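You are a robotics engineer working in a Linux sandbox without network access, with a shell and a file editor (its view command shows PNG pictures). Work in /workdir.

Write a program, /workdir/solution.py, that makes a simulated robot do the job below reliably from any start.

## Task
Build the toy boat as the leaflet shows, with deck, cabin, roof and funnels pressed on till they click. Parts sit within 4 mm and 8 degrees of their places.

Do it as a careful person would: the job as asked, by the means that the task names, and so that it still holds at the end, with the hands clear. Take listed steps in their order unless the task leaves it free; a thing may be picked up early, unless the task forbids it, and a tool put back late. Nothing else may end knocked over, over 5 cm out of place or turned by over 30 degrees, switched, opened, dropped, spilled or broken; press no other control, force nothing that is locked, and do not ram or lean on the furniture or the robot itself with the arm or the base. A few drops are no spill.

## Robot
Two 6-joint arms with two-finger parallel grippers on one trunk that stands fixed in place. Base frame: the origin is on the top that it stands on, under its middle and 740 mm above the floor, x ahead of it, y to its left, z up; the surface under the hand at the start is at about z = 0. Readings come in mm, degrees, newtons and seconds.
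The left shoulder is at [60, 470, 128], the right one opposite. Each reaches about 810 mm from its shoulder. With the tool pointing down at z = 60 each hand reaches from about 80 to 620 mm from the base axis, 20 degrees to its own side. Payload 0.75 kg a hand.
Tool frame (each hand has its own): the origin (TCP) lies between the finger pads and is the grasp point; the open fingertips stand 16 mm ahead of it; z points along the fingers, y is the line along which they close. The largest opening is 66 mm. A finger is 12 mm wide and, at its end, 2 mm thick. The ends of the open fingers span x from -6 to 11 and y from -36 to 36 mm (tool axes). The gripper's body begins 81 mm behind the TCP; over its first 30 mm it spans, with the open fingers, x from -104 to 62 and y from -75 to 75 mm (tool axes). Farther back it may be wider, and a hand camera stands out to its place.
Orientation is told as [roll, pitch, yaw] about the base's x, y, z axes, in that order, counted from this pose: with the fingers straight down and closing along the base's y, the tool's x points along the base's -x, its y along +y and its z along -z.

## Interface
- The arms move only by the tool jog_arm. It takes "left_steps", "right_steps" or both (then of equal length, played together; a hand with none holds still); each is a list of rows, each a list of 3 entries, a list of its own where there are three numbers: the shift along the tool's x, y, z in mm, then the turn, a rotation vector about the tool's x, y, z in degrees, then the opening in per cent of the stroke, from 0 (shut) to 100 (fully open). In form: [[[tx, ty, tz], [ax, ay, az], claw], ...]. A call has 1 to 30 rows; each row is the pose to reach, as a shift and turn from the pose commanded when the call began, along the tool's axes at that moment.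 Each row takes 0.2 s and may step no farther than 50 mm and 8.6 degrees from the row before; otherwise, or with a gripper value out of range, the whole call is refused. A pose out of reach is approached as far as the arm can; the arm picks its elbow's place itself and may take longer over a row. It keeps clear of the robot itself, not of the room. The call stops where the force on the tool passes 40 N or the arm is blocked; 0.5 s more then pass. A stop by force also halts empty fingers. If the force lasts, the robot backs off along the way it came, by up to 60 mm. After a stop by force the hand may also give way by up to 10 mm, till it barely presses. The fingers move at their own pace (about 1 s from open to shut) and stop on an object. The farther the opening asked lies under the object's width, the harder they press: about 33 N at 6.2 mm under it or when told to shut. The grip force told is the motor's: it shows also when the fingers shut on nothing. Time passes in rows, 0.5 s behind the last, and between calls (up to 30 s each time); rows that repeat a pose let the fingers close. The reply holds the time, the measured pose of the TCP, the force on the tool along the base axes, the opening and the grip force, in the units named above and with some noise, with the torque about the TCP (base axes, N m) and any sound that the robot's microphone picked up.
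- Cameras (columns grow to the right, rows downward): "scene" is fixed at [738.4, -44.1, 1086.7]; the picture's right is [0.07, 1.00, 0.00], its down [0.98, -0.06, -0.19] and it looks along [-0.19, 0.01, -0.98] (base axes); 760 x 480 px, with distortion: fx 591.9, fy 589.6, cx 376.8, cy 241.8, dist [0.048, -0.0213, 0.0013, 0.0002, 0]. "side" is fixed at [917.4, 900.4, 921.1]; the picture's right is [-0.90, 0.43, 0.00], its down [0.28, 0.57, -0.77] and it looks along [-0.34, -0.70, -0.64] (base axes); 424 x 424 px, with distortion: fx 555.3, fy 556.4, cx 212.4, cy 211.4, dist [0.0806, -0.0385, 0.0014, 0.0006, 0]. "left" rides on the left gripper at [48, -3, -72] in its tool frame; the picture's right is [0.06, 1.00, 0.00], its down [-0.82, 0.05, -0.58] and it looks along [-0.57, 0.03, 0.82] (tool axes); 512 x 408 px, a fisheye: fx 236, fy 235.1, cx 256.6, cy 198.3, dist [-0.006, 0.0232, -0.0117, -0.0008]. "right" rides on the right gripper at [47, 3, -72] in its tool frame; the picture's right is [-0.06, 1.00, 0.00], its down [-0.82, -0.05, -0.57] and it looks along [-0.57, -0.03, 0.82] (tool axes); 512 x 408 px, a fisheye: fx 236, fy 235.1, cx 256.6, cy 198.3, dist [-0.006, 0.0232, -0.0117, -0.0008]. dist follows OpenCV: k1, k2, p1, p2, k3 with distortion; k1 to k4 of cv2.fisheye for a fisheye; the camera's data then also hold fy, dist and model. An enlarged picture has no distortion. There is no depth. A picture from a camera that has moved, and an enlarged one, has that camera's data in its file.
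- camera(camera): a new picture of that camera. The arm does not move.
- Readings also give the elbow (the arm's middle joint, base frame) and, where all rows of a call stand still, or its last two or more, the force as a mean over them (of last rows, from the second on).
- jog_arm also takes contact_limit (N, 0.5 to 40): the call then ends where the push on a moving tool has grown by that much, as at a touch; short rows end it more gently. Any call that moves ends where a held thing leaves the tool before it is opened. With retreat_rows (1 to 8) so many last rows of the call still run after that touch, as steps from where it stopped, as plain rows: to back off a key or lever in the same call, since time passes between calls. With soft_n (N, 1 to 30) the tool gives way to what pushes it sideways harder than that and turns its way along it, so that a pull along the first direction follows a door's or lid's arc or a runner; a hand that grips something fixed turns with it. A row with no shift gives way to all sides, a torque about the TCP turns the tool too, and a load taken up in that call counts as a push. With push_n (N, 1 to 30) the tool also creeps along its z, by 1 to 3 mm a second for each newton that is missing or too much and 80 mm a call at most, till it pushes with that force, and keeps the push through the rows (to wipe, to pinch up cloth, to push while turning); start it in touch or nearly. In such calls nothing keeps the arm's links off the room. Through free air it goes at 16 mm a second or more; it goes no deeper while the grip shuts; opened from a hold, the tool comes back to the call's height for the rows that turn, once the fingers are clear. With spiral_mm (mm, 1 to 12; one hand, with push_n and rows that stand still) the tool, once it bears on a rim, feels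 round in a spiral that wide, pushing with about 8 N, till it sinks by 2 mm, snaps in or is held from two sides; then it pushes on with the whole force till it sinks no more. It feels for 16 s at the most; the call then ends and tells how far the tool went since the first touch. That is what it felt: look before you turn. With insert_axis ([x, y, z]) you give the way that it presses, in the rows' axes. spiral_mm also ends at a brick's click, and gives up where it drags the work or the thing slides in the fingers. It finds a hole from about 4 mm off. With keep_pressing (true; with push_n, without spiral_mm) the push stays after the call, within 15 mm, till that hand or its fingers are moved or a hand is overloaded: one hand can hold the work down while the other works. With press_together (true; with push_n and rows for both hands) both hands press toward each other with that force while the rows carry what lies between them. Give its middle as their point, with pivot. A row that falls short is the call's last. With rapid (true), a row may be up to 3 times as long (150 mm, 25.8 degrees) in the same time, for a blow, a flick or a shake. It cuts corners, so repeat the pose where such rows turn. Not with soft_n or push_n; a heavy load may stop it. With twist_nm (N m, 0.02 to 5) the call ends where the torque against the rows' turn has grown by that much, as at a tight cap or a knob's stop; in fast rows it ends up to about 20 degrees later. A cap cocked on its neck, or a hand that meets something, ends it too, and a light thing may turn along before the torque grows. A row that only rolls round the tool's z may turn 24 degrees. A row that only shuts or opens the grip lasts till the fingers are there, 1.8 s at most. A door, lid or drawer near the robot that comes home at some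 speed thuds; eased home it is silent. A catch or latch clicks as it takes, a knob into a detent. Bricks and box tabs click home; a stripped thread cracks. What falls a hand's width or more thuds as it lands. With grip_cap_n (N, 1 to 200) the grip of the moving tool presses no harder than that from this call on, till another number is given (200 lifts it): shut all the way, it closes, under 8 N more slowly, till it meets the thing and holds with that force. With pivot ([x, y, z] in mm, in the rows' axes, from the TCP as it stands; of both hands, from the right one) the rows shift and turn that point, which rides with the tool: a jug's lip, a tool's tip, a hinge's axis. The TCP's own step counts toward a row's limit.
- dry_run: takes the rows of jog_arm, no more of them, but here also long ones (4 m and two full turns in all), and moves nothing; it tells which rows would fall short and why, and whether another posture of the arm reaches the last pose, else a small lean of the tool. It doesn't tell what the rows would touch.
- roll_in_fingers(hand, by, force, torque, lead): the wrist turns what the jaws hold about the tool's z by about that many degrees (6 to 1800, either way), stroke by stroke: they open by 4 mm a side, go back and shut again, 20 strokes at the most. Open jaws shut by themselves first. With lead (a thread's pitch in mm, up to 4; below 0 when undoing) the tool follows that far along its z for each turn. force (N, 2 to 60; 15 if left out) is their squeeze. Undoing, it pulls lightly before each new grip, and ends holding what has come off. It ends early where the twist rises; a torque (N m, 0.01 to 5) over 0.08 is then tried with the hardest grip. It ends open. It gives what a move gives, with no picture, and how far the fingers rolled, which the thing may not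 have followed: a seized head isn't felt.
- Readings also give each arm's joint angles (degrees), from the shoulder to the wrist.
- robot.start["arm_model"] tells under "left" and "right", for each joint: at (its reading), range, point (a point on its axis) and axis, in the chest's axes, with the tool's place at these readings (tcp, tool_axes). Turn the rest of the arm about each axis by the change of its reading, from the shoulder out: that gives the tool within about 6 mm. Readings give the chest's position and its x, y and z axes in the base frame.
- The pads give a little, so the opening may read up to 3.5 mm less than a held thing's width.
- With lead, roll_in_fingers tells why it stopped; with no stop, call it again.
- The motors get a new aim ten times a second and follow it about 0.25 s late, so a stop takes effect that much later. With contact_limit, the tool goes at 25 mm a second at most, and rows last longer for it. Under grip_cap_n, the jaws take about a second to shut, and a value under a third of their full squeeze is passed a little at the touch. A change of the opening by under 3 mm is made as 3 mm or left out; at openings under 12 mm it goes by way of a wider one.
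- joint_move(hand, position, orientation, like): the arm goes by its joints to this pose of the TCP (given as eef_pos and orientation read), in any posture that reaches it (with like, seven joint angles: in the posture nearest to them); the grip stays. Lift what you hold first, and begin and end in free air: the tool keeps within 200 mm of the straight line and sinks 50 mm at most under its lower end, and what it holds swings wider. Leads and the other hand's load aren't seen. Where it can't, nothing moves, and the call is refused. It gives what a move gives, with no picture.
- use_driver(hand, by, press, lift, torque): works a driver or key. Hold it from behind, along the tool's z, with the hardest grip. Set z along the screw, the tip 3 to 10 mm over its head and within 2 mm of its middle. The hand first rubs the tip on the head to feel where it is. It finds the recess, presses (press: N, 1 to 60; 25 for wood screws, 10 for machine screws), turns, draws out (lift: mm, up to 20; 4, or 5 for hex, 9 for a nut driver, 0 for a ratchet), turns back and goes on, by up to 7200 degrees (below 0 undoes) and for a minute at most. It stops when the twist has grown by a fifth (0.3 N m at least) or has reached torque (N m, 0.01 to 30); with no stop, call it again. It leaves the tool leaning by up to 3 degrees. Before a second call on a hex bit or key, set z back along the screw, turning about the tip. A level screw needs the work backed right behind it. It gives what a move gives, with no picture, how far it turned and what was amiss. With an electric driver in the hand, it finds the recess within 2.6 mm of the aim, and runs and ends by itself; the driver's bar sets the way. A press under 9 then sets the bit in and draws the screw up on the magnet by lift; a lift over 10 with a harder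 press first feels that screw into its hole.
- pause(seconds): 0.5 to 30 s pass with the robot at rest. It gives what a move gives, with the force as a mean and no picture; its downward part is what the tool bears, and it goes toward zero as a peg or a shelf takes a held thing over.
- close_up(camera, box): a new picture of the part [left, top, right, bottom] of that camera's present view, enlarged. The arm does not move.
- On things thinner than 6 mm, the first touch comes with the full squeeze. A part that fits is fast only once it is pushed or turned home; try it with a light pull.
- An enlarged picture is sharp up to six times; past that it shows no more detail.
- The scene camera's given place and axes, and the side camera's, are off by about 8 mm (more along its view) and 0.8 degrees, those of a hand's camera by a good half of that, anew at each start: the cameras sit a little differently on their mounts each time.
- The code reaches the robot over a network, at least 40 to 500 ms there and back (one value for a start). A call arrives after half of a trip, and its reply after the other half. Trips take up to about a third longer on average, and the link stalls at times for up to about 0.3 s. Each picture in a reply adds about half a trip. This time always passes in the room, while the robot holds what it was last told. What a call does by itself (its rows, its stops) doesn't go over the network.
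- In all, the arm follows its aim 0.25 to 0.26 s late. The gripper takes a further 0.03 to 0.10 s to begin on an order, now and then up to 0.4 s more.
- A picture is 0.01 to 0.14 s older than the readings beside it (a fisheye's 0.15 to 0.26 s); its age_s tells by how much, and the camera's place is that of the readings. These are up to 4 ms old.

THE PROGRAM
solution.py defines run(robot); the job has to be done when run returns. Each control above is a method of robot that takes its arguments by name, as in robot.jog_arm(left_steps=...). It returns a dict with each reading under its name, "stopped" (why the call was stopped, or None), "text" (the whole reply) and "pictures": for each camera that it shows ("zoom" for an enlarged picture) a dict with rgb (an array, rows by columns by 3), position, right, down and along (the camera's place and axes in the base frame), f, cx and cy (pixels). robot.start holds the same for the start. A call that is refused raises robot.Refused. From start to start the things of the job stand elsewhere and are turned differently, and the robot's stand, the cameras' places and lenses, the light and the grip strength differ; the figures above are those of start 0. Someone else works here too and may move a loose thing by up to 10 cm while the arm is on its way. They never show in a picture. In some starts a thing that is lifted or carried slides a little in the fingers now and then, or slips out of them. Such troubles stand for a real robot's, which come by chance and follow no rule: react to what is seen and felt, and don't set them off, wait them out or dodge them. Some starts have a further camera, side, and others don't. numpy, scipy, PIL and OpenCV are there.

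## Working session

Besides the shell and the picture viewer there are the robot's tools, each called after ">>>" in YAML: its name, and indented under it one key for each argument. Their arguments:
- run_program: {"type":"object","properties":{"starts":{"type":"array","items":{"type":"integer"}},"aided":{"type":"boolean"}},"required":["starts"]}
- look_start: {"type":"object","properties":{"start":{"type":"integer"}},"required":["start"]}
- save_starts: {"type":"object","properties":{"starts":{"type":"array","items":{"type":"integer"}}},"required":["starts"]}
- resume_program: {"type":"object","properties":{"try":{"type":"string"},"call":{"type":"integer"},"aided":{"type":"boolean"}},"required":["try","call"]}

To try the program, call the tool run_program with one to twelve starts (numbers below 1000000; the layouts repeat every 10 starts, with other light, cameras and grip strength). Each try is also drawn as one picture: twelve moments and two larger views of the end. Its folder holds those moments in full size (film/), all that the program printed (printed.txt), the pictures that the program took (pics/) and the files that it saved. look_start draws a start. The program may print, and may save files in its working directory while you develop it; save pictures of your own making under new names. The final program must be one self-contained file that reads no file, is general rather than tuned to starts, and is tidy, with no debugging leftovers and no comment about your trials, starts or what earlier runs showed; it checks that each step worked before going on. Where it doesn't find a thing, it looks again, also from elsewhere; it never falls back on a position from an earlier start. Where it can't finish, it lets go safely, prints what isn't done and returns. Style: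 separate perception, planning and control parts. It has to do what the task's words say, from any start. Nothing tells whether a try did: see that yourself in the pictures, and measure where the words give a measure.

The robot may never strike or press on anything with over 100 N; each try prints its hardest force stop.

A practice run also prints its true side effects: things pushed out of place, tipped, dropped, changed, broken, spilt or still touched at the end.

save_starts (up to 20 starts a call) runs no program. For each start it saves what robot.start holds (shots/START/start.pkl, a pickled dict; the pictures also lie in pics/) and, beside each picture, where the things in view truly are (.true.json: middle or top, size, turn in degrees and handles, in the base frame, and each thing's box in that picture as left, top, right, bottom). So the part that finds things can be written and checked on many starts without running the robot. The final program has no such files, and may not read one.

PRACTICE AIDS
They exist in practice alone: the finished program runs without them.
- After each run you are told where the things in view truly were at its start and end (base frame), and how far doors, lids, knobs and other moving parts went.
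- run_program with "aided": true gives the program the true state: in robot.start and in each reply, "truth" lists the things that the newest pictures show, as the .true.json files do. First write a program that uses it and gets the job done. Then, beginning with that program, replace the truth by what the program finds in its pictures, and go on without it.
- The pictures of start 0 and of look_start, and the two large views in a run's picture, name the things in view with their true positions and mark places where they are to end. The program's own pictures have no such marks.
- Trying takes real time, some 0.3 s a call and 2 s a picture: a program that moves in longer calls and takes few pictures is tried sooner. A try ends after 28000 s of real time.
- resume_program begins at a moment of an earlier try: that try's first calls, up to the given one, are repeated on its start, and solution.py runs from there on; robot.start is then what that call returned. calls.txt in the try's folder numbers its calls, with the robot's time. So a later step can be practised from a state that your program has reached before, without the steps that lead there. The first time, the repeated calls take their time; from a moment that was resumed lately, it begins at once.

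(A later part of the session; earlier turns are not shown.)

```bash
cd /workdir && cat src/40_fit.py
```

```text
# ======================================================================================
# Perception: finding a shape's pose in a picture
# ======================================================================================

def ramp(value, low, high):
    return np.clip((value - low) / (high - low), 0, 1)


class View:
    """A picture with its camera's optics."""

    def __init__(self, picture, cast=(0.03, -0.13)):
        self.rgb = np.asarray(picture["rgb"])[..., :3].astype(np.float32)
        self.size = np.array(self.rgb.shape[1::-1])
        axes = np.array([picture["right"], picture["down"], picture["along"]], float).T
        self.told = pose(Rotation.from_matrix(axes).as_matrix(), picture["position"])
        self.focal = np.array([picture["f"], picture.get("fy") or picture["f"]], float)
        self.centre = np.array([picture["cx"], picture["cy"]], float)
        self.model = picture.get("model")
        self.dist = np.array(picture["dist"], float) if self.model else None
        self.cast = cast
        self.layers = {}

    def project(self, points):
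        x, y, z = np.moveaxis(np.asarray(points), -1, 0)
        k = self.dist
        if self.model == "fisheye":
            radius = np.maximum(np.hypot(x, y), 1e-9)
            angle = np.arctan2(radius, z)
            a2 = angle * angle
            gain = angle * (1 + a2 * (k[0] + a2 * (k[1] + a2 * (k[2] + a2 * k[3])))) / radius
            u, v = x * gain, y * gain
        else:
            u, v = x / np.maximum(z, 1e-3), y / np.maximum(z, 1e-3)
            if self.model:
                r2 = np.minimum(u * u + v * v, 2.0)
                gain = 1 + r2 * (k[0] + r2 * (k[1] + r2 * k[4]))
                u, v = (u * gain + 2 * k[2] * u * v + k[3] * (r2 + 2 * u * u),
                        v * gain + k[2] * (r2 + 2 * v * v) + 2 * k[3] * u * v)
        return np.stack([u, v], -1) * self.focal + self.centre

    def rays(self, pixels):
        """Unit directions in the camera's frame."""
        pixels = np.asarray(pixels, float)
        plane = (pixels - self.centre) / self.focal
        for _ in range(6):
            if self.model == "fisheye":
                angle = np.maximum(np.linalg.norm(plane, axis=-1, keepdims=True), 1e-9)
                rays = np.concatenate([plane * np.sin(angle) / angle, np.cos(angle)], -1)
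            else:
                rays = unit(np.concatenate([plane, np.ones_like(plane[..., :1])], -1))
            plane = plane + (pixels - self.project(rays)) / self.focal
        return rays

    def shows(self, points, margin=4):
        pixels = self.project(points)
        return ((pixels > margin) & (pixels < self.size - 1 - margin)).all(-1) & (unit(points)[..., 2] > 0.5)

    def layer(self, name, make):
        if name not in self.layers:
            self.layers[name] = make()
        return self.layers[name]

    def tones(self):
        """Brightness and two colour differences, scaled so that faint edges weigh alike."""
        def make():
            r, g, b = np.moveaxis(self.rgb, -1, 0)
            tones = np.dstack([(r + g + b) / 3, 1.2 * (r - g), 1.2 * ((r + g) / 2 - b)])
            return cv2.GaussianBlur(tones, (0, 0), 0.7)
        return self.layer("tones", make)

    def chroma(self):
        """Log brightness, and log red and blue over green as they differ from the table top's."""
        def make():
            r, g, b = np.moveaxis(np.log(cv2.GaussianBlur(self.rgb, (0, 0), 0.8) + 4), -1, 0)
            return np.maximum(np.maximum(r, g), b), r - g - self.cast[0], b - g - self.cast[1]
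        return self.layer("chroma", make)

    def likeness(self, paint):
        """How much each pixel looks like that paint, 0 to 1."""
        def make():
            light, red, blue = self.chroma()
            dark = np.percentile(light[::4, ::4], 80) - light
            if paint == BLUE:
                return ramp(blue - red, 0.25, 0.6) * ramp(blue, 0.1, 0.25) * ramp(red, 0.0, -0.1)
            if paint == YELLOW:
                return ramp(-blue, 0.22, 0.5) * ramp(red, -0.1, 0.0) * ramp(red, 0.55, 0.4)
            if paint == RED:
                return ramp(red, 0.25, 0.6) * ramp(blue / np.maximum(red, 0.1), -0.55, -0.35)
            if paint == ORANGE:
                return ramp(red, 0.25, 0.55) * ramp(blue / np.maximum(red, 0.1), -0.25, -0.5)
            if paint == GREEN:
                return ramp(-red, 0.12, 0.35) * ramp(blue, 0.05, -0.1)
            if paint == BLACK:
                return ramp(dark, 0.6, 1.2) * ramp(np.hypot(red, blue), 0.45, 0.3)
            if paint == NAVY:
                return ramp(dark, 0.3, 0.8) * ramp(blue, 0.15, 0.35) * ramp(red, -0.6, -0.4)
            if paint == WHITE:
                return ramp(blue, -0.07, 0.01) * ramp(np.hypot(red, blue), 0.3, 0.18) * ramp(dark, 0.9, 0.5)
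            if paint == GREY:
                return ramp(blue, -0.04, 0.08) * ramp(np.hypot(red, blue), 0.42, 0.3) * ramp(dark, 1.4, 1.0)
            return np.zeros_like(light)
        return self.layer(paint, lambda: make().astype(np.float32))


def sample(image, pixels):
    pixels = np.asarray(pixels, np.float32)
    return cv2.remap(image, pixels[..., 0], pixels[..., 1], cv2.INTER_LINEAR, borderMode=cv2.BORDER_REPLICATE)


class Sighting:
    """A fitted pose in the camera's frame, what the picture tells about it, and how well it fits."""

    def __init__(self, frame, information=np.zeros((6, 6)), match=0.0, colour=0.0, share=0.0):
        self.frame, self.information, self.match, self.colour, self.share = frame, information, match, colour, share


def edge_candidates(view, outline, frame, reach):
    """The likeliest picture edges across each outline point: offsets in pixels and strengths."""
    pixels, normal, tangent, scale = outline.in_picture(view, frame)
    steps = np.arange(-reach - 2, reach + 3)
    lines = pixels[:, None] + steps[:, None] * normal[:, None]
    tones = sum(sample(view.tones(), lines + k * tangent[:, None]) for k in (-3, -1.5, 0, 1.5, 3)) / 5
    slope = np.linalg.norm(tones[:, 2:] - tones[:, :-2], axis=2) / 2
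    before, here, after = slope[:, :-2], slope[:, 1:-1], slope[:, 2:]
    offsets = steps[2:-2] + np.clip((after - before) / np.maximum(2 * (2 * here - before - after), 1e-6), -0.5, 0.5)
    faint = 0.8 + 0.012 * tones[:, 2:-2, 0]
    strength = (here >= before) * (here > after) * ramp(here / faint, 0.5, 1.5) * (here / (here + 4 * faint))
    colour = np.zeros(len(pixels))
    for paint in set(outline.paint[outline.border]) - {PLAIN}:
        rows = outline.border & (outline.paint == paint)
        inner, outer = (sample(view.likeness(paint), lines[rows, 2:-2] + k * normal[rows, None]) for k in (-3, 3))
        trust = 0.5 if paint in (WHITE, GREY, BLACK, NAVY) else 0.85
        strength[rows] *= 1.5 * np.clip(1 - trust + trust * (inner - outer), 0.05, 1)
        colour[rows] = (inner - outer)[:, reach]
    best = np.argsort(-strength, axis=1)[:, :4]
    return np.take_along_axis(offsets, best, 1), np.take_along_axis(strength, best, 1), scale, colour


def refine(view, shape, frame, expected, doubt, screens=None, reaches=(7, 4, 3)):
    """Fit the outline to the picture's edges, held by an expected pose and its covariance."""
    belief = np.linalg.inv(doubt)
    for reach in reaches:
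        outline = Outline(view, shape, frame, screens)
        if len(outline.points) < 12:
            return Sighting(frame)
        offsets, strength, scale, colour = edge_candidates(view, outline, frame, reach)
        slopes = np.c_[outline.normals, np.cross(outline.points, outline.normals)] * scale[:, None]
        softness = (outline.blur * scale) ** 2
        strayed, step = twist_between(expected, frame), np.zeros(6)
        for width in np.geomspace(reach / 2, max(reach / 5, 0.8), 6):
            misses = offsets - (slopes @ step)[:, None]
            odds = strength * np.exp(-misses ** 2 / (2 * (width ** 2 + softness))[:, None])
            odds /= odds.sum(1, keepdims=True) + 0.06
            trust = outline.weight / (2 * width ** 2 + 4 * softness + (0.25 * scale) ** 2)
            information = slopes.T @ (slopes * (trust * odds.sum(1))[:, None])
            pull = slopes.T @ (trust * (odds * offsets).sum(1))
            step = np.linalg.solve(information + belief, pull - belief @ strayed)
        frame = twisted(frame, step)
    tinted = outline.weight * (outline.border & (outline.paint != PLAIN))
    sighting = Sighting(frame, information, np.average(odds.sum(1), weights=outline.weight + 1e-9),
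                        np.average(colour, weights=tinted + 1e-9), outline.weight.sum() / outline.whole)
    sighting.detail = outline, slopes, trust * odds.sum(1), (odds * misses).sum(1) / (odds.sum(1) + 1e-9)
    return sighting


def evidence(view, paints, grain):
    """Coarse maps for the search, `grain` pixels a cell: edges by direction, and paints."""
    def shrunk(image):
        return cv2.resize(image, None, fx=1 / grain, fy=1 / grain, interpolation=cv2.INTER_AREA)

    def edges():
        fine = max(1, grain // 2)
        tones = cv2.resize(view.tones(), None, fx=1 / fine, fy=1 / fine, interpolation=cv2.INTER_AREA)
        du, dv = cv2.Sobel(tones, -1, 1, 0) / 8, cv2.Sobel(tones, -1, 0, 1) / 8
        uu, uv, vv = (du * du).sum(2), (du * dv).sum(2), (dv * dv).sum(2)
        total = uu + vv + 1e-6
        strength = total / (total + (2 + 0.035 * tones[..., 0]) ** 2)
        maps = []
        for angle in np.arange(8) * np.pi / 8:
            c, s = np.cos(angle), np.sin(angle)
            aligned = strength * np.clip((c * c * uu + 2 * c * s * uv + s * s * vv) / total, 0, 1) ** 4
            aligned = cv2.dilate(aligned.astype(np.float32), np.ones((2 + (grain > 1),) * 2))
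            maps.append(cv2.resize(aligned, shrunk(view.rgb[..., 0]).shape[::-1], interpolation=cv2.INTER_AREA))
        return np.array([cv2.GaussianBlur(m, (0, 0), 0.7) for m in maps])

    tints = {p: view.layer((p, grain), lambda: cv2.GaussianBlur(shrunk(view.likeness(p)), (0, 0), 0.7)) for p in paints}
    return view.layer(("edges", grain), edges), tints


class Template:
    """A few points of an outline, to judge quickly how well each of many poses suits a picture."""

    def __init__(self, view, outline, frame, count):
        self.view, self.random = view, np.random.default_rng(len(outline.points))
        marks = np.cumsum(outline.weight) / outline.weight.sum()
        chosen = np.searchsorted(marks, (np.arange(count) + 0.5) / count)
        self.pixels, self.across, _, self.scale = (values[chosen] for values in outline.in_picture(view, frame))
        self.points, self.normals = outline.points[chosen], outline.normals[chosen]
        self.paint = np.where(outline.border, outline.paint, PLAIN)[chosen]
        self.bins = np.round(np.arctan2(self.across[:, 1], self.across[:, 0]) * 8 / np.pi).astype(int) % 8

    def scores(self, placed, grain):
        """One score for each copy of the points, placed in the camera's frame."""
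        edges, tints = evidence(self.view, set(self.paint) - {PLAIN}, grain)
        cells = (self.view.project(placed) + 0.5) / grain
        limit = np.array(edges.shape[:0:-1]) - 1
        whole = np.clip(cells, 0, limit).astype(int)
        total = edges[self.bins, whole[..., 1], whole[..., 0]].sum(1)
        for tint, image in tints.items():
            rows = self.paint == tint
            inner, outer = (np.clip(cells[:, rows] + k * self.across[rows], 0, limit).astype(int) for k in (-1.5, 1.5))
            total += 1.5 * (image[inner[..., 1], inner[..., 0]] - image[outer[..., 1], outer[..., 0]]).sum(1)
        return total / len(self.points)


def search(view, shape, expected, doubt, screens=None, keep=3):
    """The poses within the doubt whose outlines suit the picture best, from coarse to fine."""
    outline = Outline(view, shape, expected, screens, gap=2.0)
    if len(outline.points) < 12:
        return []
    template = Template(view, outline, expected, 140)
    points, normals, random = template.points, template.normals, template.random
    root = np.linalg.cholesky(doubt)
    slopes = np.c_[normals, np.cross(points, normals)] * template.scale[:, None] @ root
    sways, modes = np.linalg.eigh(slopes.T @ slopes / len(points))
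    sways, root = np.sqrt(np.maximum(sways, 1e-9)), root @ modes
    extent = np.sqrt(np.linalg.eigvalsh(np.cov(template.pixels.T))[0])

    def scores(draws, grain):
        twists = draws @ root.T
        moved = points @ Rotation.from_rotvec(twists[:, 3:]).as_matrix().transpose(0, 2, 1) + twists[:, None, :3]
        return template.scores(carry(expected, moved), grain) - 0.004 * (draws ** 2).sum(1)

    grain = int(2 ** np.clip(np.round(np.log2(min(sways[-1] / 2, extent / 3))), 1, 4))
    draws = 1.3 * random.standard_normal((2500, 6))
    while True:
        for _ in range(2):
            order = np.argsort(-scores(draws, grain))[:400]
            leaders = []
            while len(order) and len(leaders) < 12:
                leaders.append(draws[order[0]])
                order = order[np.linalg.norm((draws[order] - leaders[-1]) * sways, axis=1) > 1.2 * grain]
            stride = np.minimum(0.7 * grain / sways, 0.6)
            draws = np.vstack([leaders, np.repeat(leaders, 60, axis=0) + stride * random.standard_normal((60 * len(leaders), 6))])
        if grain <= 2:
            return [twisted(expected, root @ leader) for leader in leaders[:keep]]
        grain //= 2


def scan(view, eye, shape, rests, area, ground):
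    """The likeliest poses of a shape that lies somewhere in an area, and how exact they are.

    The rests are its poses on a floor at the origin, up to 15 degrees apart; `eye` is the camera's
    pose, and `ground` tells the floor's height at places.
    """
    radius = max(np.linalg.norm(carry(rest, shape.cloud())[:, :2], axis=1).max() for rest in rests)
    pitch, to_camera = np.clip(radius / 6, 2.5, 8), inverse(eye)
    count = int(7 * DEG * radius / pitch) + 1
    sways = (np.arange(count) - (count - 1) / 2) * 15 * DEG / count
    spots = np.mgrid[area[0]:area[1]:pitch, area[2]:area[3]:pitch, 0:1].reshape(3, -1).T
    spots[:, 2] = ground(spots)
    spots = spots[view.shows(carry(to_camera, spots), 10)]
    cells = np.floor((spots[:, :2] - area[::2]) / (0.33 * eye[2, 3])) @ (1, 100)
    found = []
    for cell in np.unique(cells):
        places = spots[cells == cell]
        middle, offsets = shift(*places.mean(0)), (places @ eye[:3, :3]).astype(np.float32)
        grain = max(2, round(pitch * view.focal[0] / np.linalg.norm(middle[:3, 3] - eye[:3, 3])))
        for rest in rests:
            frame = to_camera @ middle @ rest
            template = Template(view, Outline(view, shape, frame, gap=2.0, clipped=False), frame, 64)
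            for swayed in (upright((0, 0, 0), sway) @ rest for sway in sways):
                points = carry(to_camera @ swayed, template.points).astype(np.float32)
                scores = template.scores(points + offsets[:, None], grain)
                for _ in range(3):
                    best = scores.argmax()
                    found.append((scores[best], shift(*places[best]) @ swayed))
                    scores[np.linalg.norm(places - places[best], axis=1) < radius] = -np.inf
    found.sort(key=lambda entry: -entry[0])
    leaders = []
    for score, frame in found:
        if len(leaders) == 12 or score < 0.45 * found[0][0]:
            break
        steps = [twist_between(other, frame) for other in leaders]
        if all(np.linalg.norm(step[:3]) > 0.6 * radius or np.linalg.norm(step[3:]) > 35 * DEG for step in steps):
            leaders.append(frame)
    return leaders, pitch


def locate(view, shape, expected, doubt, screens=None):
    """The best fit of the shape near an expected pose in the camera's frame."""
    starts = search(view, shape, expected, doubt, screens)
    sightings = [refine(view, shape, start, expected, doubt, screens, (6, 4)) for start in starts + [expected]]
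    best = max(sightings, key=lambda s: s.match + 0.5 * s.colour)
    return refine(view, shape, best.frame, expected, doubt, screens, (4, 3))
```

```bash
cd /workdir && cat src/50_world.py src/52_kit.py src/55_eyes.py
```

```text
# ======================================================================================
# Perception: one filter over the poses of the parts, the hands and the cameras
# ======================================================================================

STRAIGHTEST = 12 * DEG


class Body:
    """Something whose pose is estimated relative to a parent, or to the base if it has none."""

    def __init__(self, name):
        self.name, self.parent, self.local, self.slot = name, None, np.eye(4), None

    @property
    def pose(self):
        return self.local if self.parent is None else self.parent.pose @ self.local

    def own_slope(self):
        return np.eye(6)

    def nudge(self, change):
        self.local = twisted(self.local, change)

    def rides_on(self, other):
        return self is other or (self.parent is not None and self.parent.rides_on(other))


class Linkage(Body):
    """An arm's joints.  Its estimated state is how far each joint truly is from its reading."""

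    TURNING = [0, 1, 3, 4, 5, 6]

    def __init__(self, name, model, chest):
        super().__init__(name)
        self.home = np.radians(model["at"])[self.TURNING]
        self.limits = np.radians(model["range"])[self.TURNING]
        self.points = carry(chest, model["point"])[self.TURNING]
        self.axes = unit(np.array(model["axis"])[self.TURNING] @ chest[:3, :3].T)
        self.tool = chest @ pose(Rotation.from_matrix(np.array(model["tool_axes"]).T).as_matrix(), model["tcp"])
        self.shoulder, elbow, wrist = self.points[[1, 2, 4]]
        self.lengths = np.linalg.norm([elbow - self.shoulder, wrist - elbow, self.tool[:3, 3] - wrist], axis=1)
        self.joints, self.offsets, self.reading = self.home, np.zeros(6), self.tool

    def forward(self, joints):
        """The tool's pose, and its twist for a turn of each joint."""
        frame, axes, points = np.eye(4), np.zeros((6, 3)), np.zeros((6, 3))
        for k in range(6):
            axes[k], points[k] = frame[:3, :3] @ self.axes[k], carry(frame, self.points[k])
            rotation = turn(self.axes[k] * (joints[k] - self.home[k]))
            frame = frame @ pose(rotation, self.points[k] - rotation @ self.points[k])
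        frame = frame @ self.tool
        return frame, np.c_[np.cross(axes, frame[:3, 3] - points) @ frame[:3, :3], axes @ frame[:3, :3]].T

    def solve(self, target, joints):
        """The joints near those given that bring the model's tool as close to the target as they can."""
        weights = np.r_[1, 1, 1, 300, 300, 300]
        for _ in range(25):
            frame, slope = self.forward(joints)
            slope, miss = slope * weights[:, None], twist_between(frame, target) * weights
            step = np.linalg.solve(slope.T @ slope + 25 * np.eye(6), slope.T @ miss)
            if joints[2] + step[2] < STRAIGHTEST:
                step = np.linalg.solve(slope.T @ slope + np.diag([25, 25, 1e12, 25, 25, 25]), slope.T @ miss)
                step[2] = (STRAIGHTEST - joints[2]) / 2
            joints = joints + step * min(1, 0.3 / (np.abs(step).max() + 1e-12))
            if np.abs(step).max() < 1e-5:
                break
        return joints

    def moved(self, change):
        """What the tool's pose would read after that change of the joints."""
        return self.reading @ inverse(self.forward(self.joints)[0]) @ self.forward(self.joints + change)[0]

    def take(self, reading, joints):
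        self.reading, self.joints = reading, self.solve(reading, joints)
        self.nudge(0)

    def own_slope(self):
        return self.slope

    def nudge(self, change):
        self.offsets = self.offsets + change
        self.local, self.slope = self.moved(self.offsets), self.forward(self.joints + self.offsets)[1]


class World:
    """A Kalman filter whose state is a twist for each body."""

    def __init__(self):
        self.bodies, self.covariance = [], np.zeros((0, 0))

    def put(self, body, parent, local, doubt):
        """Start a body's estimate afresh."""
        if body.slot is None:
            body.slot = slice(len(self.covariance), len(self.covariance) + 6)
            self.bodies.append(body)
            self.covariance = np.pad(self.covariance, (0, 6))
        body.parent, body.local = parent, local
        self.covariance[body.slot] = self.covariance[:, body.slot] = 0
        self.loosen(body, doubt)
        return body

    def loosen(self, body, doubt):
        self.covariance[body.slot, body.slot] += doubt

    def fade(self, body, kept, doubt):
        """Let a body's offset from its parent drift back to nothing, give or take the doubt."""
        body.local = twisted(np.eye(4), kept * twist_between(np.eye(4), body.local))
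        self.covariance[body.slot] *= kept
        self.covariance[:, body.slot] *= kept
        self.loosen(body, (1 - kept ** 2) * doubt)

    def slope(self, body):
        slope = np.zeros((6, len(self.covariance)))
        if body is not None:
            if body.parent is not None:
                slope = twist_map(inverse(body.local)) @ self.slope(body.parent)
            slope[:, body.slot] += body.own_slope()
        return slope

    def relative(self, body, base=None):
        """A body's pose in the frame of another, that pose's slope over the state, and its doubt."""
        frame = body.pose if base is None else inverse(base.pose) @ body.pose
        slope = self.slope(body) - twist_map(inverse(frame)) @ self.slope(base)
        return frame, slope, slope @ self.covariance @ slope.T + spread(1e-3, 1e-4)

    def attach(self, body, parent):
        """From now on the body moves with that parent."""
        frame, slope, _ = self.relative(body, parent)
        change = np.eye(len(self.covariance))
        change[body.slot] = slope
        self.covariance = change @ self.covariance @ change.T
        body.parent, body.local = parent, frame

    def absorb(self, slope, doubt, information, pull):
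        """Take in a measurement of a relative pose; `pull` is its information times its surprise."""
        belief = np.linalg.inv(doubt)
        after = np.linalg.inv(belief + information)
        gain = self.covariance @ slope.T @ belief
        self.covariance -= gain @ (doubt - after) @ gain.T
        self.covariance = (self.covariance + self.covariance.T) / 2
        change = gain @ after @ pull
        for body in self.bodies:
            body.nudge(change[body.slot])

    def tell(self, body, base, frame, doubt):
        """Take in that a body is at a pose in the frame of `base`, give or take the doubt."""
        expected, slope, own = self.relative(body, base)
        information = np.linalg.inv(doubt)
        self.absorb(slope, own, information, information @ twist_between(expected, frame))


# ======================================================================================
# The kit, as the leaflet shows it
# ======================================================================================

DECK_Z, ROOF_Z, FUNNEL_Z = 36.6, 79.5, 89.8
ANY_WAY = np.arange(24) * 15 * DEG
CROSSWISE = np.array([0, np.pi])


class Thing(Body):
    """A body with a shape.  `period` is the turn after which it looks the same, 0 if it is round."""

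    def __init__(self, name, shape, period):
        super().__init__(name)
        self.shape, self.period, self.known = shape, period, False

    def rests(self):
        """Its poses on a floor at the origin, a few degrees apart."""
        foot = self.shape.cloud()[:, 2].min()
        return [upright((0, 0, -foot), heading) for heading in ANY_WAY[ANY_WAY < max(self.period - 1e-6, 1e-6)]]

    def covers(self, places):
        """Which places lie within its outline as seen from above."""
        ring = cv2.convexHull(carry(self.pose, self.shape.cloud())[:, :2].astype(np.float32))[:, 0]
        outward = (np.roll(ring, -1, axis=0) - ring)[:, ::-1] * (1, -1)
        return (np.asarray(places)[..., :2] @ outward.T <= (ring * outward).sum(1)).all(-1)


class Part(Thing):
    """A part, its seat in the hull's frame, and how it is held and put on.

    pinches: points between the fingertips; width and headings: the fingers' gap and directions
    depth: how far it sinks from the first touch to its seat; clicks: whether it is pressed on
    """

    def __init__(self, name, shape, support, seat, period, pinches, width, headings, depth, clicks=False):
        super().__init__(name, shape, period)
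        self.support, self.seat = support, shift(seat[0], 0, seat[1])
        self.pinches, self.width, self.headings = np.array(pinches, float), width, headings
        self.depth, self.clicks, self.seated = depth, clicks, False

    def target(self):
        """Where its seat is now."""
        return self.support.pose @ inverse(self.support.seat) @ self.seat

    def turns(self):
        """The turns about its upright axis that leave it looking the same."""
        return np.arange(0, 2 * np.pi - 1e-6, self.period) if self.period else ANY_WAY


def make_kit():
    """The hull, and then the other parts in the order of the leaflet's steps."""
    half, whole, top = np.pi, 2 * np.pi, DECK_Z + DECK_TOP
    ballast, funnel = ballast_shape(), funnel_shape()
    hull = Part("hull", hull_shape(), None, (0, 0), whole, [(0, 33, 33), (0, -33, 33)], 4, CROSSWISE, 0)
    weights = [Part(name, ballast, hull, (x, FLOOR_Z), half, [(0, 0, 15)], 16, CROSSWISE, 7)
               for name, x in zip(("aft weight", "fore weight"), POCKETS_X)]
    axle = Part("axle", axle_shape(), hull, (NOTCH_X, 29), half, [(0, 0, 0)], 12, CROSSWISE, 14)
    axle.seat = axle.seat @ upright((0, 0, 0), np.pi / 2)
    deck = Part("deck", deck_shape(), hull, (0, DECK_Z), whole, [(-10, 0, 16.5)], 29.5, CROSSWISE, 4, True)
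    cabin = Part("cabin", cabin_shape(), deck, (CABIN_X, top), half, [(0, 0, 21)], 40, CROSSWISE, 13, True)
    roof = Part("roof", roof_shape(), cabin, (CABIN_X, ROOF_Z), half, [(0, 0, 6)], 50, CROSSWISE, 4.5, True)
    funnels = [Part(name, funnel, roof, (CABIN_X + x, FUNNEL_Z), 0, [(0, 0, 20)], 21, ANY_WAY, 11.5, True)
               for name, x in (("aft funnel", -PEG_X), ("fore funnel", PEG_X))]
    buoys = [Part(name, buoy_shape(paint), deck, (POST_X, top + z), 0, [(0, 0, 5.5)], 32.5, ANY_WAY, 27 - z)
             for name, paint, z in (("orange buoy", ORANGE, 0), ("white buoy", WHITE, 10))]
    captain = Part("captain", captain_shape(), deck, (CUP_X, top), 0, [(0, 0, 17)], 17.7, ANY_WAY, 8.5)
    mast = Part("mast", mast_shape(), deck, (SOCKET_X, top), 0, [(0, 0, 55)], 18.6, ANY_WAY, 15.5)
    return [hull, *weights, axle, deck, cabin, roof, *funnels, *buoys, captain, mast]


class Table:
    """The trays and the parts."""

    def __init__(self):
        tray = tray_shape()
        self.trays, self.parts = [Thing("tray", tray, np.pi) for _ in range(2)], make_kit()
        self.hull, self.deck = self.parts[0], self.named("deck")
        self.hull.seated = True

    def named(self, name):
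        return next(part for part in self.parts if part.name == name)

    def boat(self):
        return [part for part in self.parts if part.seated]

    def standing(self, apart=None):
        """The things whose places are known and that do not move with `apart`, with their poses."""
        return [(thing, thing.pose) for thing in self.trays + self.parts if thing.known and not thing.rides_on(apart)]

    def ground(self, places):
        """The height of what a loose part would lie on at these places."""
        height = np.zeros(np.shape(places)[:-1])
        for thing, level in [(tray, TRAY_FLOOR) for tray in self.trays] + [(self.hull, FLOOR_Z)]:
            if thing.known:
                height[thing.covers(places)] = DECK_Z + DECK_TOP if thing is self.hull and self.deck.seated else level
        return height

    def taken(self, place):
        """Whether a part that is known stands at this place and leaves no room on it."""
        floors = [self.hull] + [self.deck] * self.deck.seated
        return any(part.known and part.pose[2, 3] < 150 and part not in floors and part.covers(place) for part in self.parts)


# ======================================================================================
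# Perception: taking pictures, and looking for things in them
# ======================================================================================

FIT_FLOOR = spread(0.12, 0.12)
WORK_AREA = np.array([322, 700, -500, 350])


class Camera(Body):
    """A fixed camera, or one that rides on an arm's hand."""

    def __init__(self, name, picture, world, arm=None):
        super().__init__(name)
        self.whole, self.arm = View(picture), arm
        if arm is None:
            world.put(self, None, self.whole.told, spread((8, 8, 14), 0.8))
        else:
            world.put(self, arm.hand, inverse(arm.linkage.reading) @ self.whole.told, spread(4, 0.45))
        self.whole.cast = self.table_colour()

    def table_colour(self):
        """Log red and blue over green of the bare table top between the trays."""
        spots = carry(inverse(self.pose), np.mgrid[340:690:6, -190:60:6, 0:1].reshape(3, -1).T)
        pixels = self.whole.project(spots[self.whole.shows(spots)])
        if len(pixels) < 100:
            return self.whole.cast
        red, green, blue = np.log(sample(self.whole.rgb, pixels[None])[0] + 4).T
        lit = green > np.percentile(green, 85) - 0.25
        return np.median((red - green)[lit]), np.median((blue - green)[lit])

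    def box_round(self, points):
        """A box of the whole picture that holds these points of the base frame."""
        pixels = self.whole.project(carry(inverse(self.pose), points))
        low, high = (np.clip(p, 0, self.whole.size) for p in (pixels.min(0), pixels.max(0)))
        aspect = self.whole.size / self.whole.size.max() if self.arm is None else np.ones(2)
        half = np.minimum(aspect * max(((high - low) / aspect).max() / 2, 45), self.whole.size / 2)
        middle = np.clip((low + high) / 2, half, self.whole.size - half)
        return np.round(np.r_[middle - half, middle + half]).astype(int).tolist()


class Eyes:
    """Takes pictures and feeds what they show to the filter."""

    def __init__(self, robot, world, arms, table):
        self.robot, self.world, self.table = robot, world, table
        pictures = robot.start["pictures"]
        self.fixed = [Camera(name, pictures[name], world) for name in ("scene", "side") if name in pictures]
        for arm in arms:
            arm.camera = Camera(arm.side, pictures[arm.side], world, arm)

    def shoot(self, camera, points=None):
        """A picture, enlarged to these points of the base frame if they fill little of it."""
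        box = None if points is None else camera.box_round(points)
        if box is None or box[2] - box[0] > 0.62 * camera.whole.size[0]:
            picture = self.robot.camera(camera=camera.name)["pictures"][camera.name]
        else:
            picture = self.robot.close_up(camera=camera.name, box=box)["pictures"]["zoom"]
        return View(picture, camera.whole.cast)

    def tiles(self, camera):
        """Pictures of the work area's two halves, with the areas that they cover."""
        x0, x1, y0, y1 = WORK_AREA
        areas = np.array([(x0, x1, y0, (y0 + y1) / 2 + 80), (x0, x1, (y0 + y1) / 2 - 80, y1)])
        return [(self.shoot(camera, [(x, y, z) for x in a[:2] for y in a[2:] for z in (0, 50)]), a) for a in areas]

    def surround(self, body, camera, points, margin=4.0):
        """Base-frame points round these points of a body, as far out as its pose is in doubt."""
        doubt = self.world.relative(body, camera)[2]
        margin += 2.5 * np.sqrt(np.diag(doubt)[:3].max())
        return carry(body.pose, (np.asarray(points)[:, None] + margin * np.vstack([np.eye(3), -np.eye(3)])).reshape(-1, 3))

    def screens(self, camera, view, apart):
        """All that can hide something in this view, but for the parts set `apart`."""
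        screens, frame = Shape(), inverse(camera.pose)
        for part in self.table.parts:
            if part.known and part not in apart and view.shows(carry(frame @ part.pose, part.shape.cloud()[::9]), -30).any():
                screens.add(part.shape, frame @ part.pose)
        if camera.arm:
            screens.add(finger_shape(camera.arm.width, 1.2), frame @ camera.arm.hand.pose)
        return screens

    def group(self, body):
        """The parts that are looked for together with a body, and their shape."""
        group, shape = self.table.boat() if body is self.table.hull else [body], Shape()
        for part in group:
            shape.add(part.shape, inverse(body.pose) @ part.pose)
        return group, shape

    def sight(self, camera, view, body, slack=1.0):
        """Fit a body near where it is expected, give or take so many mm and degrees more."""
        group, shape = self.group(body)
        expected, _, doubt = self.world.relative(body, camera)
        doubt = 3 * doubt + spread(0.5 * slack, 0.6 * slack)
        sighting = locate(view, shape, expected, doubt, self.screens(camera, view, group))
        sighting.pull = (np.linalg.inv(doubt) + sighting.information) @ twist_between(expected, sighting.frame)
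        return sighting

    def believe(self, camera, body, sighting):
        """Take in a fit; if it is far from what was expected, it is the body that has moved."""
        damping = np.linalg.inv(np.eye(6) + sighting.information @ FIT_FLOOR)
        information, pull = damping @ sighting.information, damping @ sighting.pull
        _, slope, doubt = self.world.relative(body, camera)
        change = np.linalg.solve(np.linalg.inv(doubt) + information, pull)
        if change @ np.linalg.solve(doubt, change) > 25:
            self.world.loosen(body, 4 * np.outer(change, change))
            doubt = self.world.relative(body, camera)[2]
        self.world.absorb(slope, doubt, information, pull)

    def measure(self, camera, view, body):
        """Find a body in a view and take that in.  Returns whether it was there, None if it is hidden."""
        sighting = self.sight(camera, view, body)
        if sighting.share < 0.025:
            return None
        if sighting.match < 0.66:
            wider = self.sight(camera, view, body, 8.0)
            sighting = wider if wider.match > sighting.match + 0.08 else sighting
        if sighting.match > 0.55:
            self.believe(camera, body, sighting)
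        return sighting.match > 0.55

    def seek(self, camera, tiles, thing):
        """Look for a thing all over these pictures.  Returns whether it was found."""
        table, eye, best = self.table, camera.pose, None
        thing.known = False
        group, shape = self.group(thing)
        ground = table.ground if thing in table.parts else lambda places: 0.0
        for view, area in tiles:
            frames, pitch = view.layer((thing.shape, len(group)), lambda: scan(view, eye, shape, thing.rests(), area, ground))
            screens = self.screens(camera, view, group)
            free = [frame for frame in frames if not table.taken(frame[:3, 3]) and not any(
                tray.known and tray.covers(frame[:3, 3]) for tray in table.trays if thing in table.trays)]
            for frame in free[:4]:
                sighting = locate(view, shape, inverse(eye) @ frame, resting_spread(frame, pitch, 6, 2.5, 1), screens)
                merit = sighting.match + (0.5 if thing in table.trays else sighting.colour)
                if sighting.match > 0.62 and sighting.share > 0.35 and merit > (1.1 if best is None else best[0]):
                    best = merit, sighting, frame
        if best is not None:
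            _, sighting, frame = best
            seen = eye @ sighting.frame
            frame = upright((0, 0, 0), heading_of(seen @ inverse(frame))) @ frame
            frame[:2, 3] = seen[:2, 3]
            self.world.put(thing, None, frame, resting_spread(frame, 40, 20))
            sighting.pull = sighting.information @ twist_between(inverse(eye) @ frame, sighting.frame)
            self.believe(camera, thing, sighting)
            thing.known = True
        return thing.known

    def find_fingers(self, arm):
        """Learn where the hand's camera sits from where it sees the fingers."""
        camera, shape = arm.camera, finger_shape(arm.width)
        view = self.shoot(camera, self.surround(arm.hand, camera, [(3, y * arm.width / 2, z) for y in (1, -1) for z in (16, -15)]))
        expected, _, doubt = self.world.relative(arm.hand, camera)
        doubt = doubt + twist_map(camera.local) @ spread(0.5, 0.1) @ twist_map(camera.local).T
        sighting = locate(view, shape, expected, doubt)
        if sighting.match > 0.45:
            sighting.pull = (np.linalg.inv(doubt) + sighting.information) @ twist_between(expected, sighting.frame)
            self.believe(camera, arm.hand, sighting)
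        return sighting.match > 0.45
```

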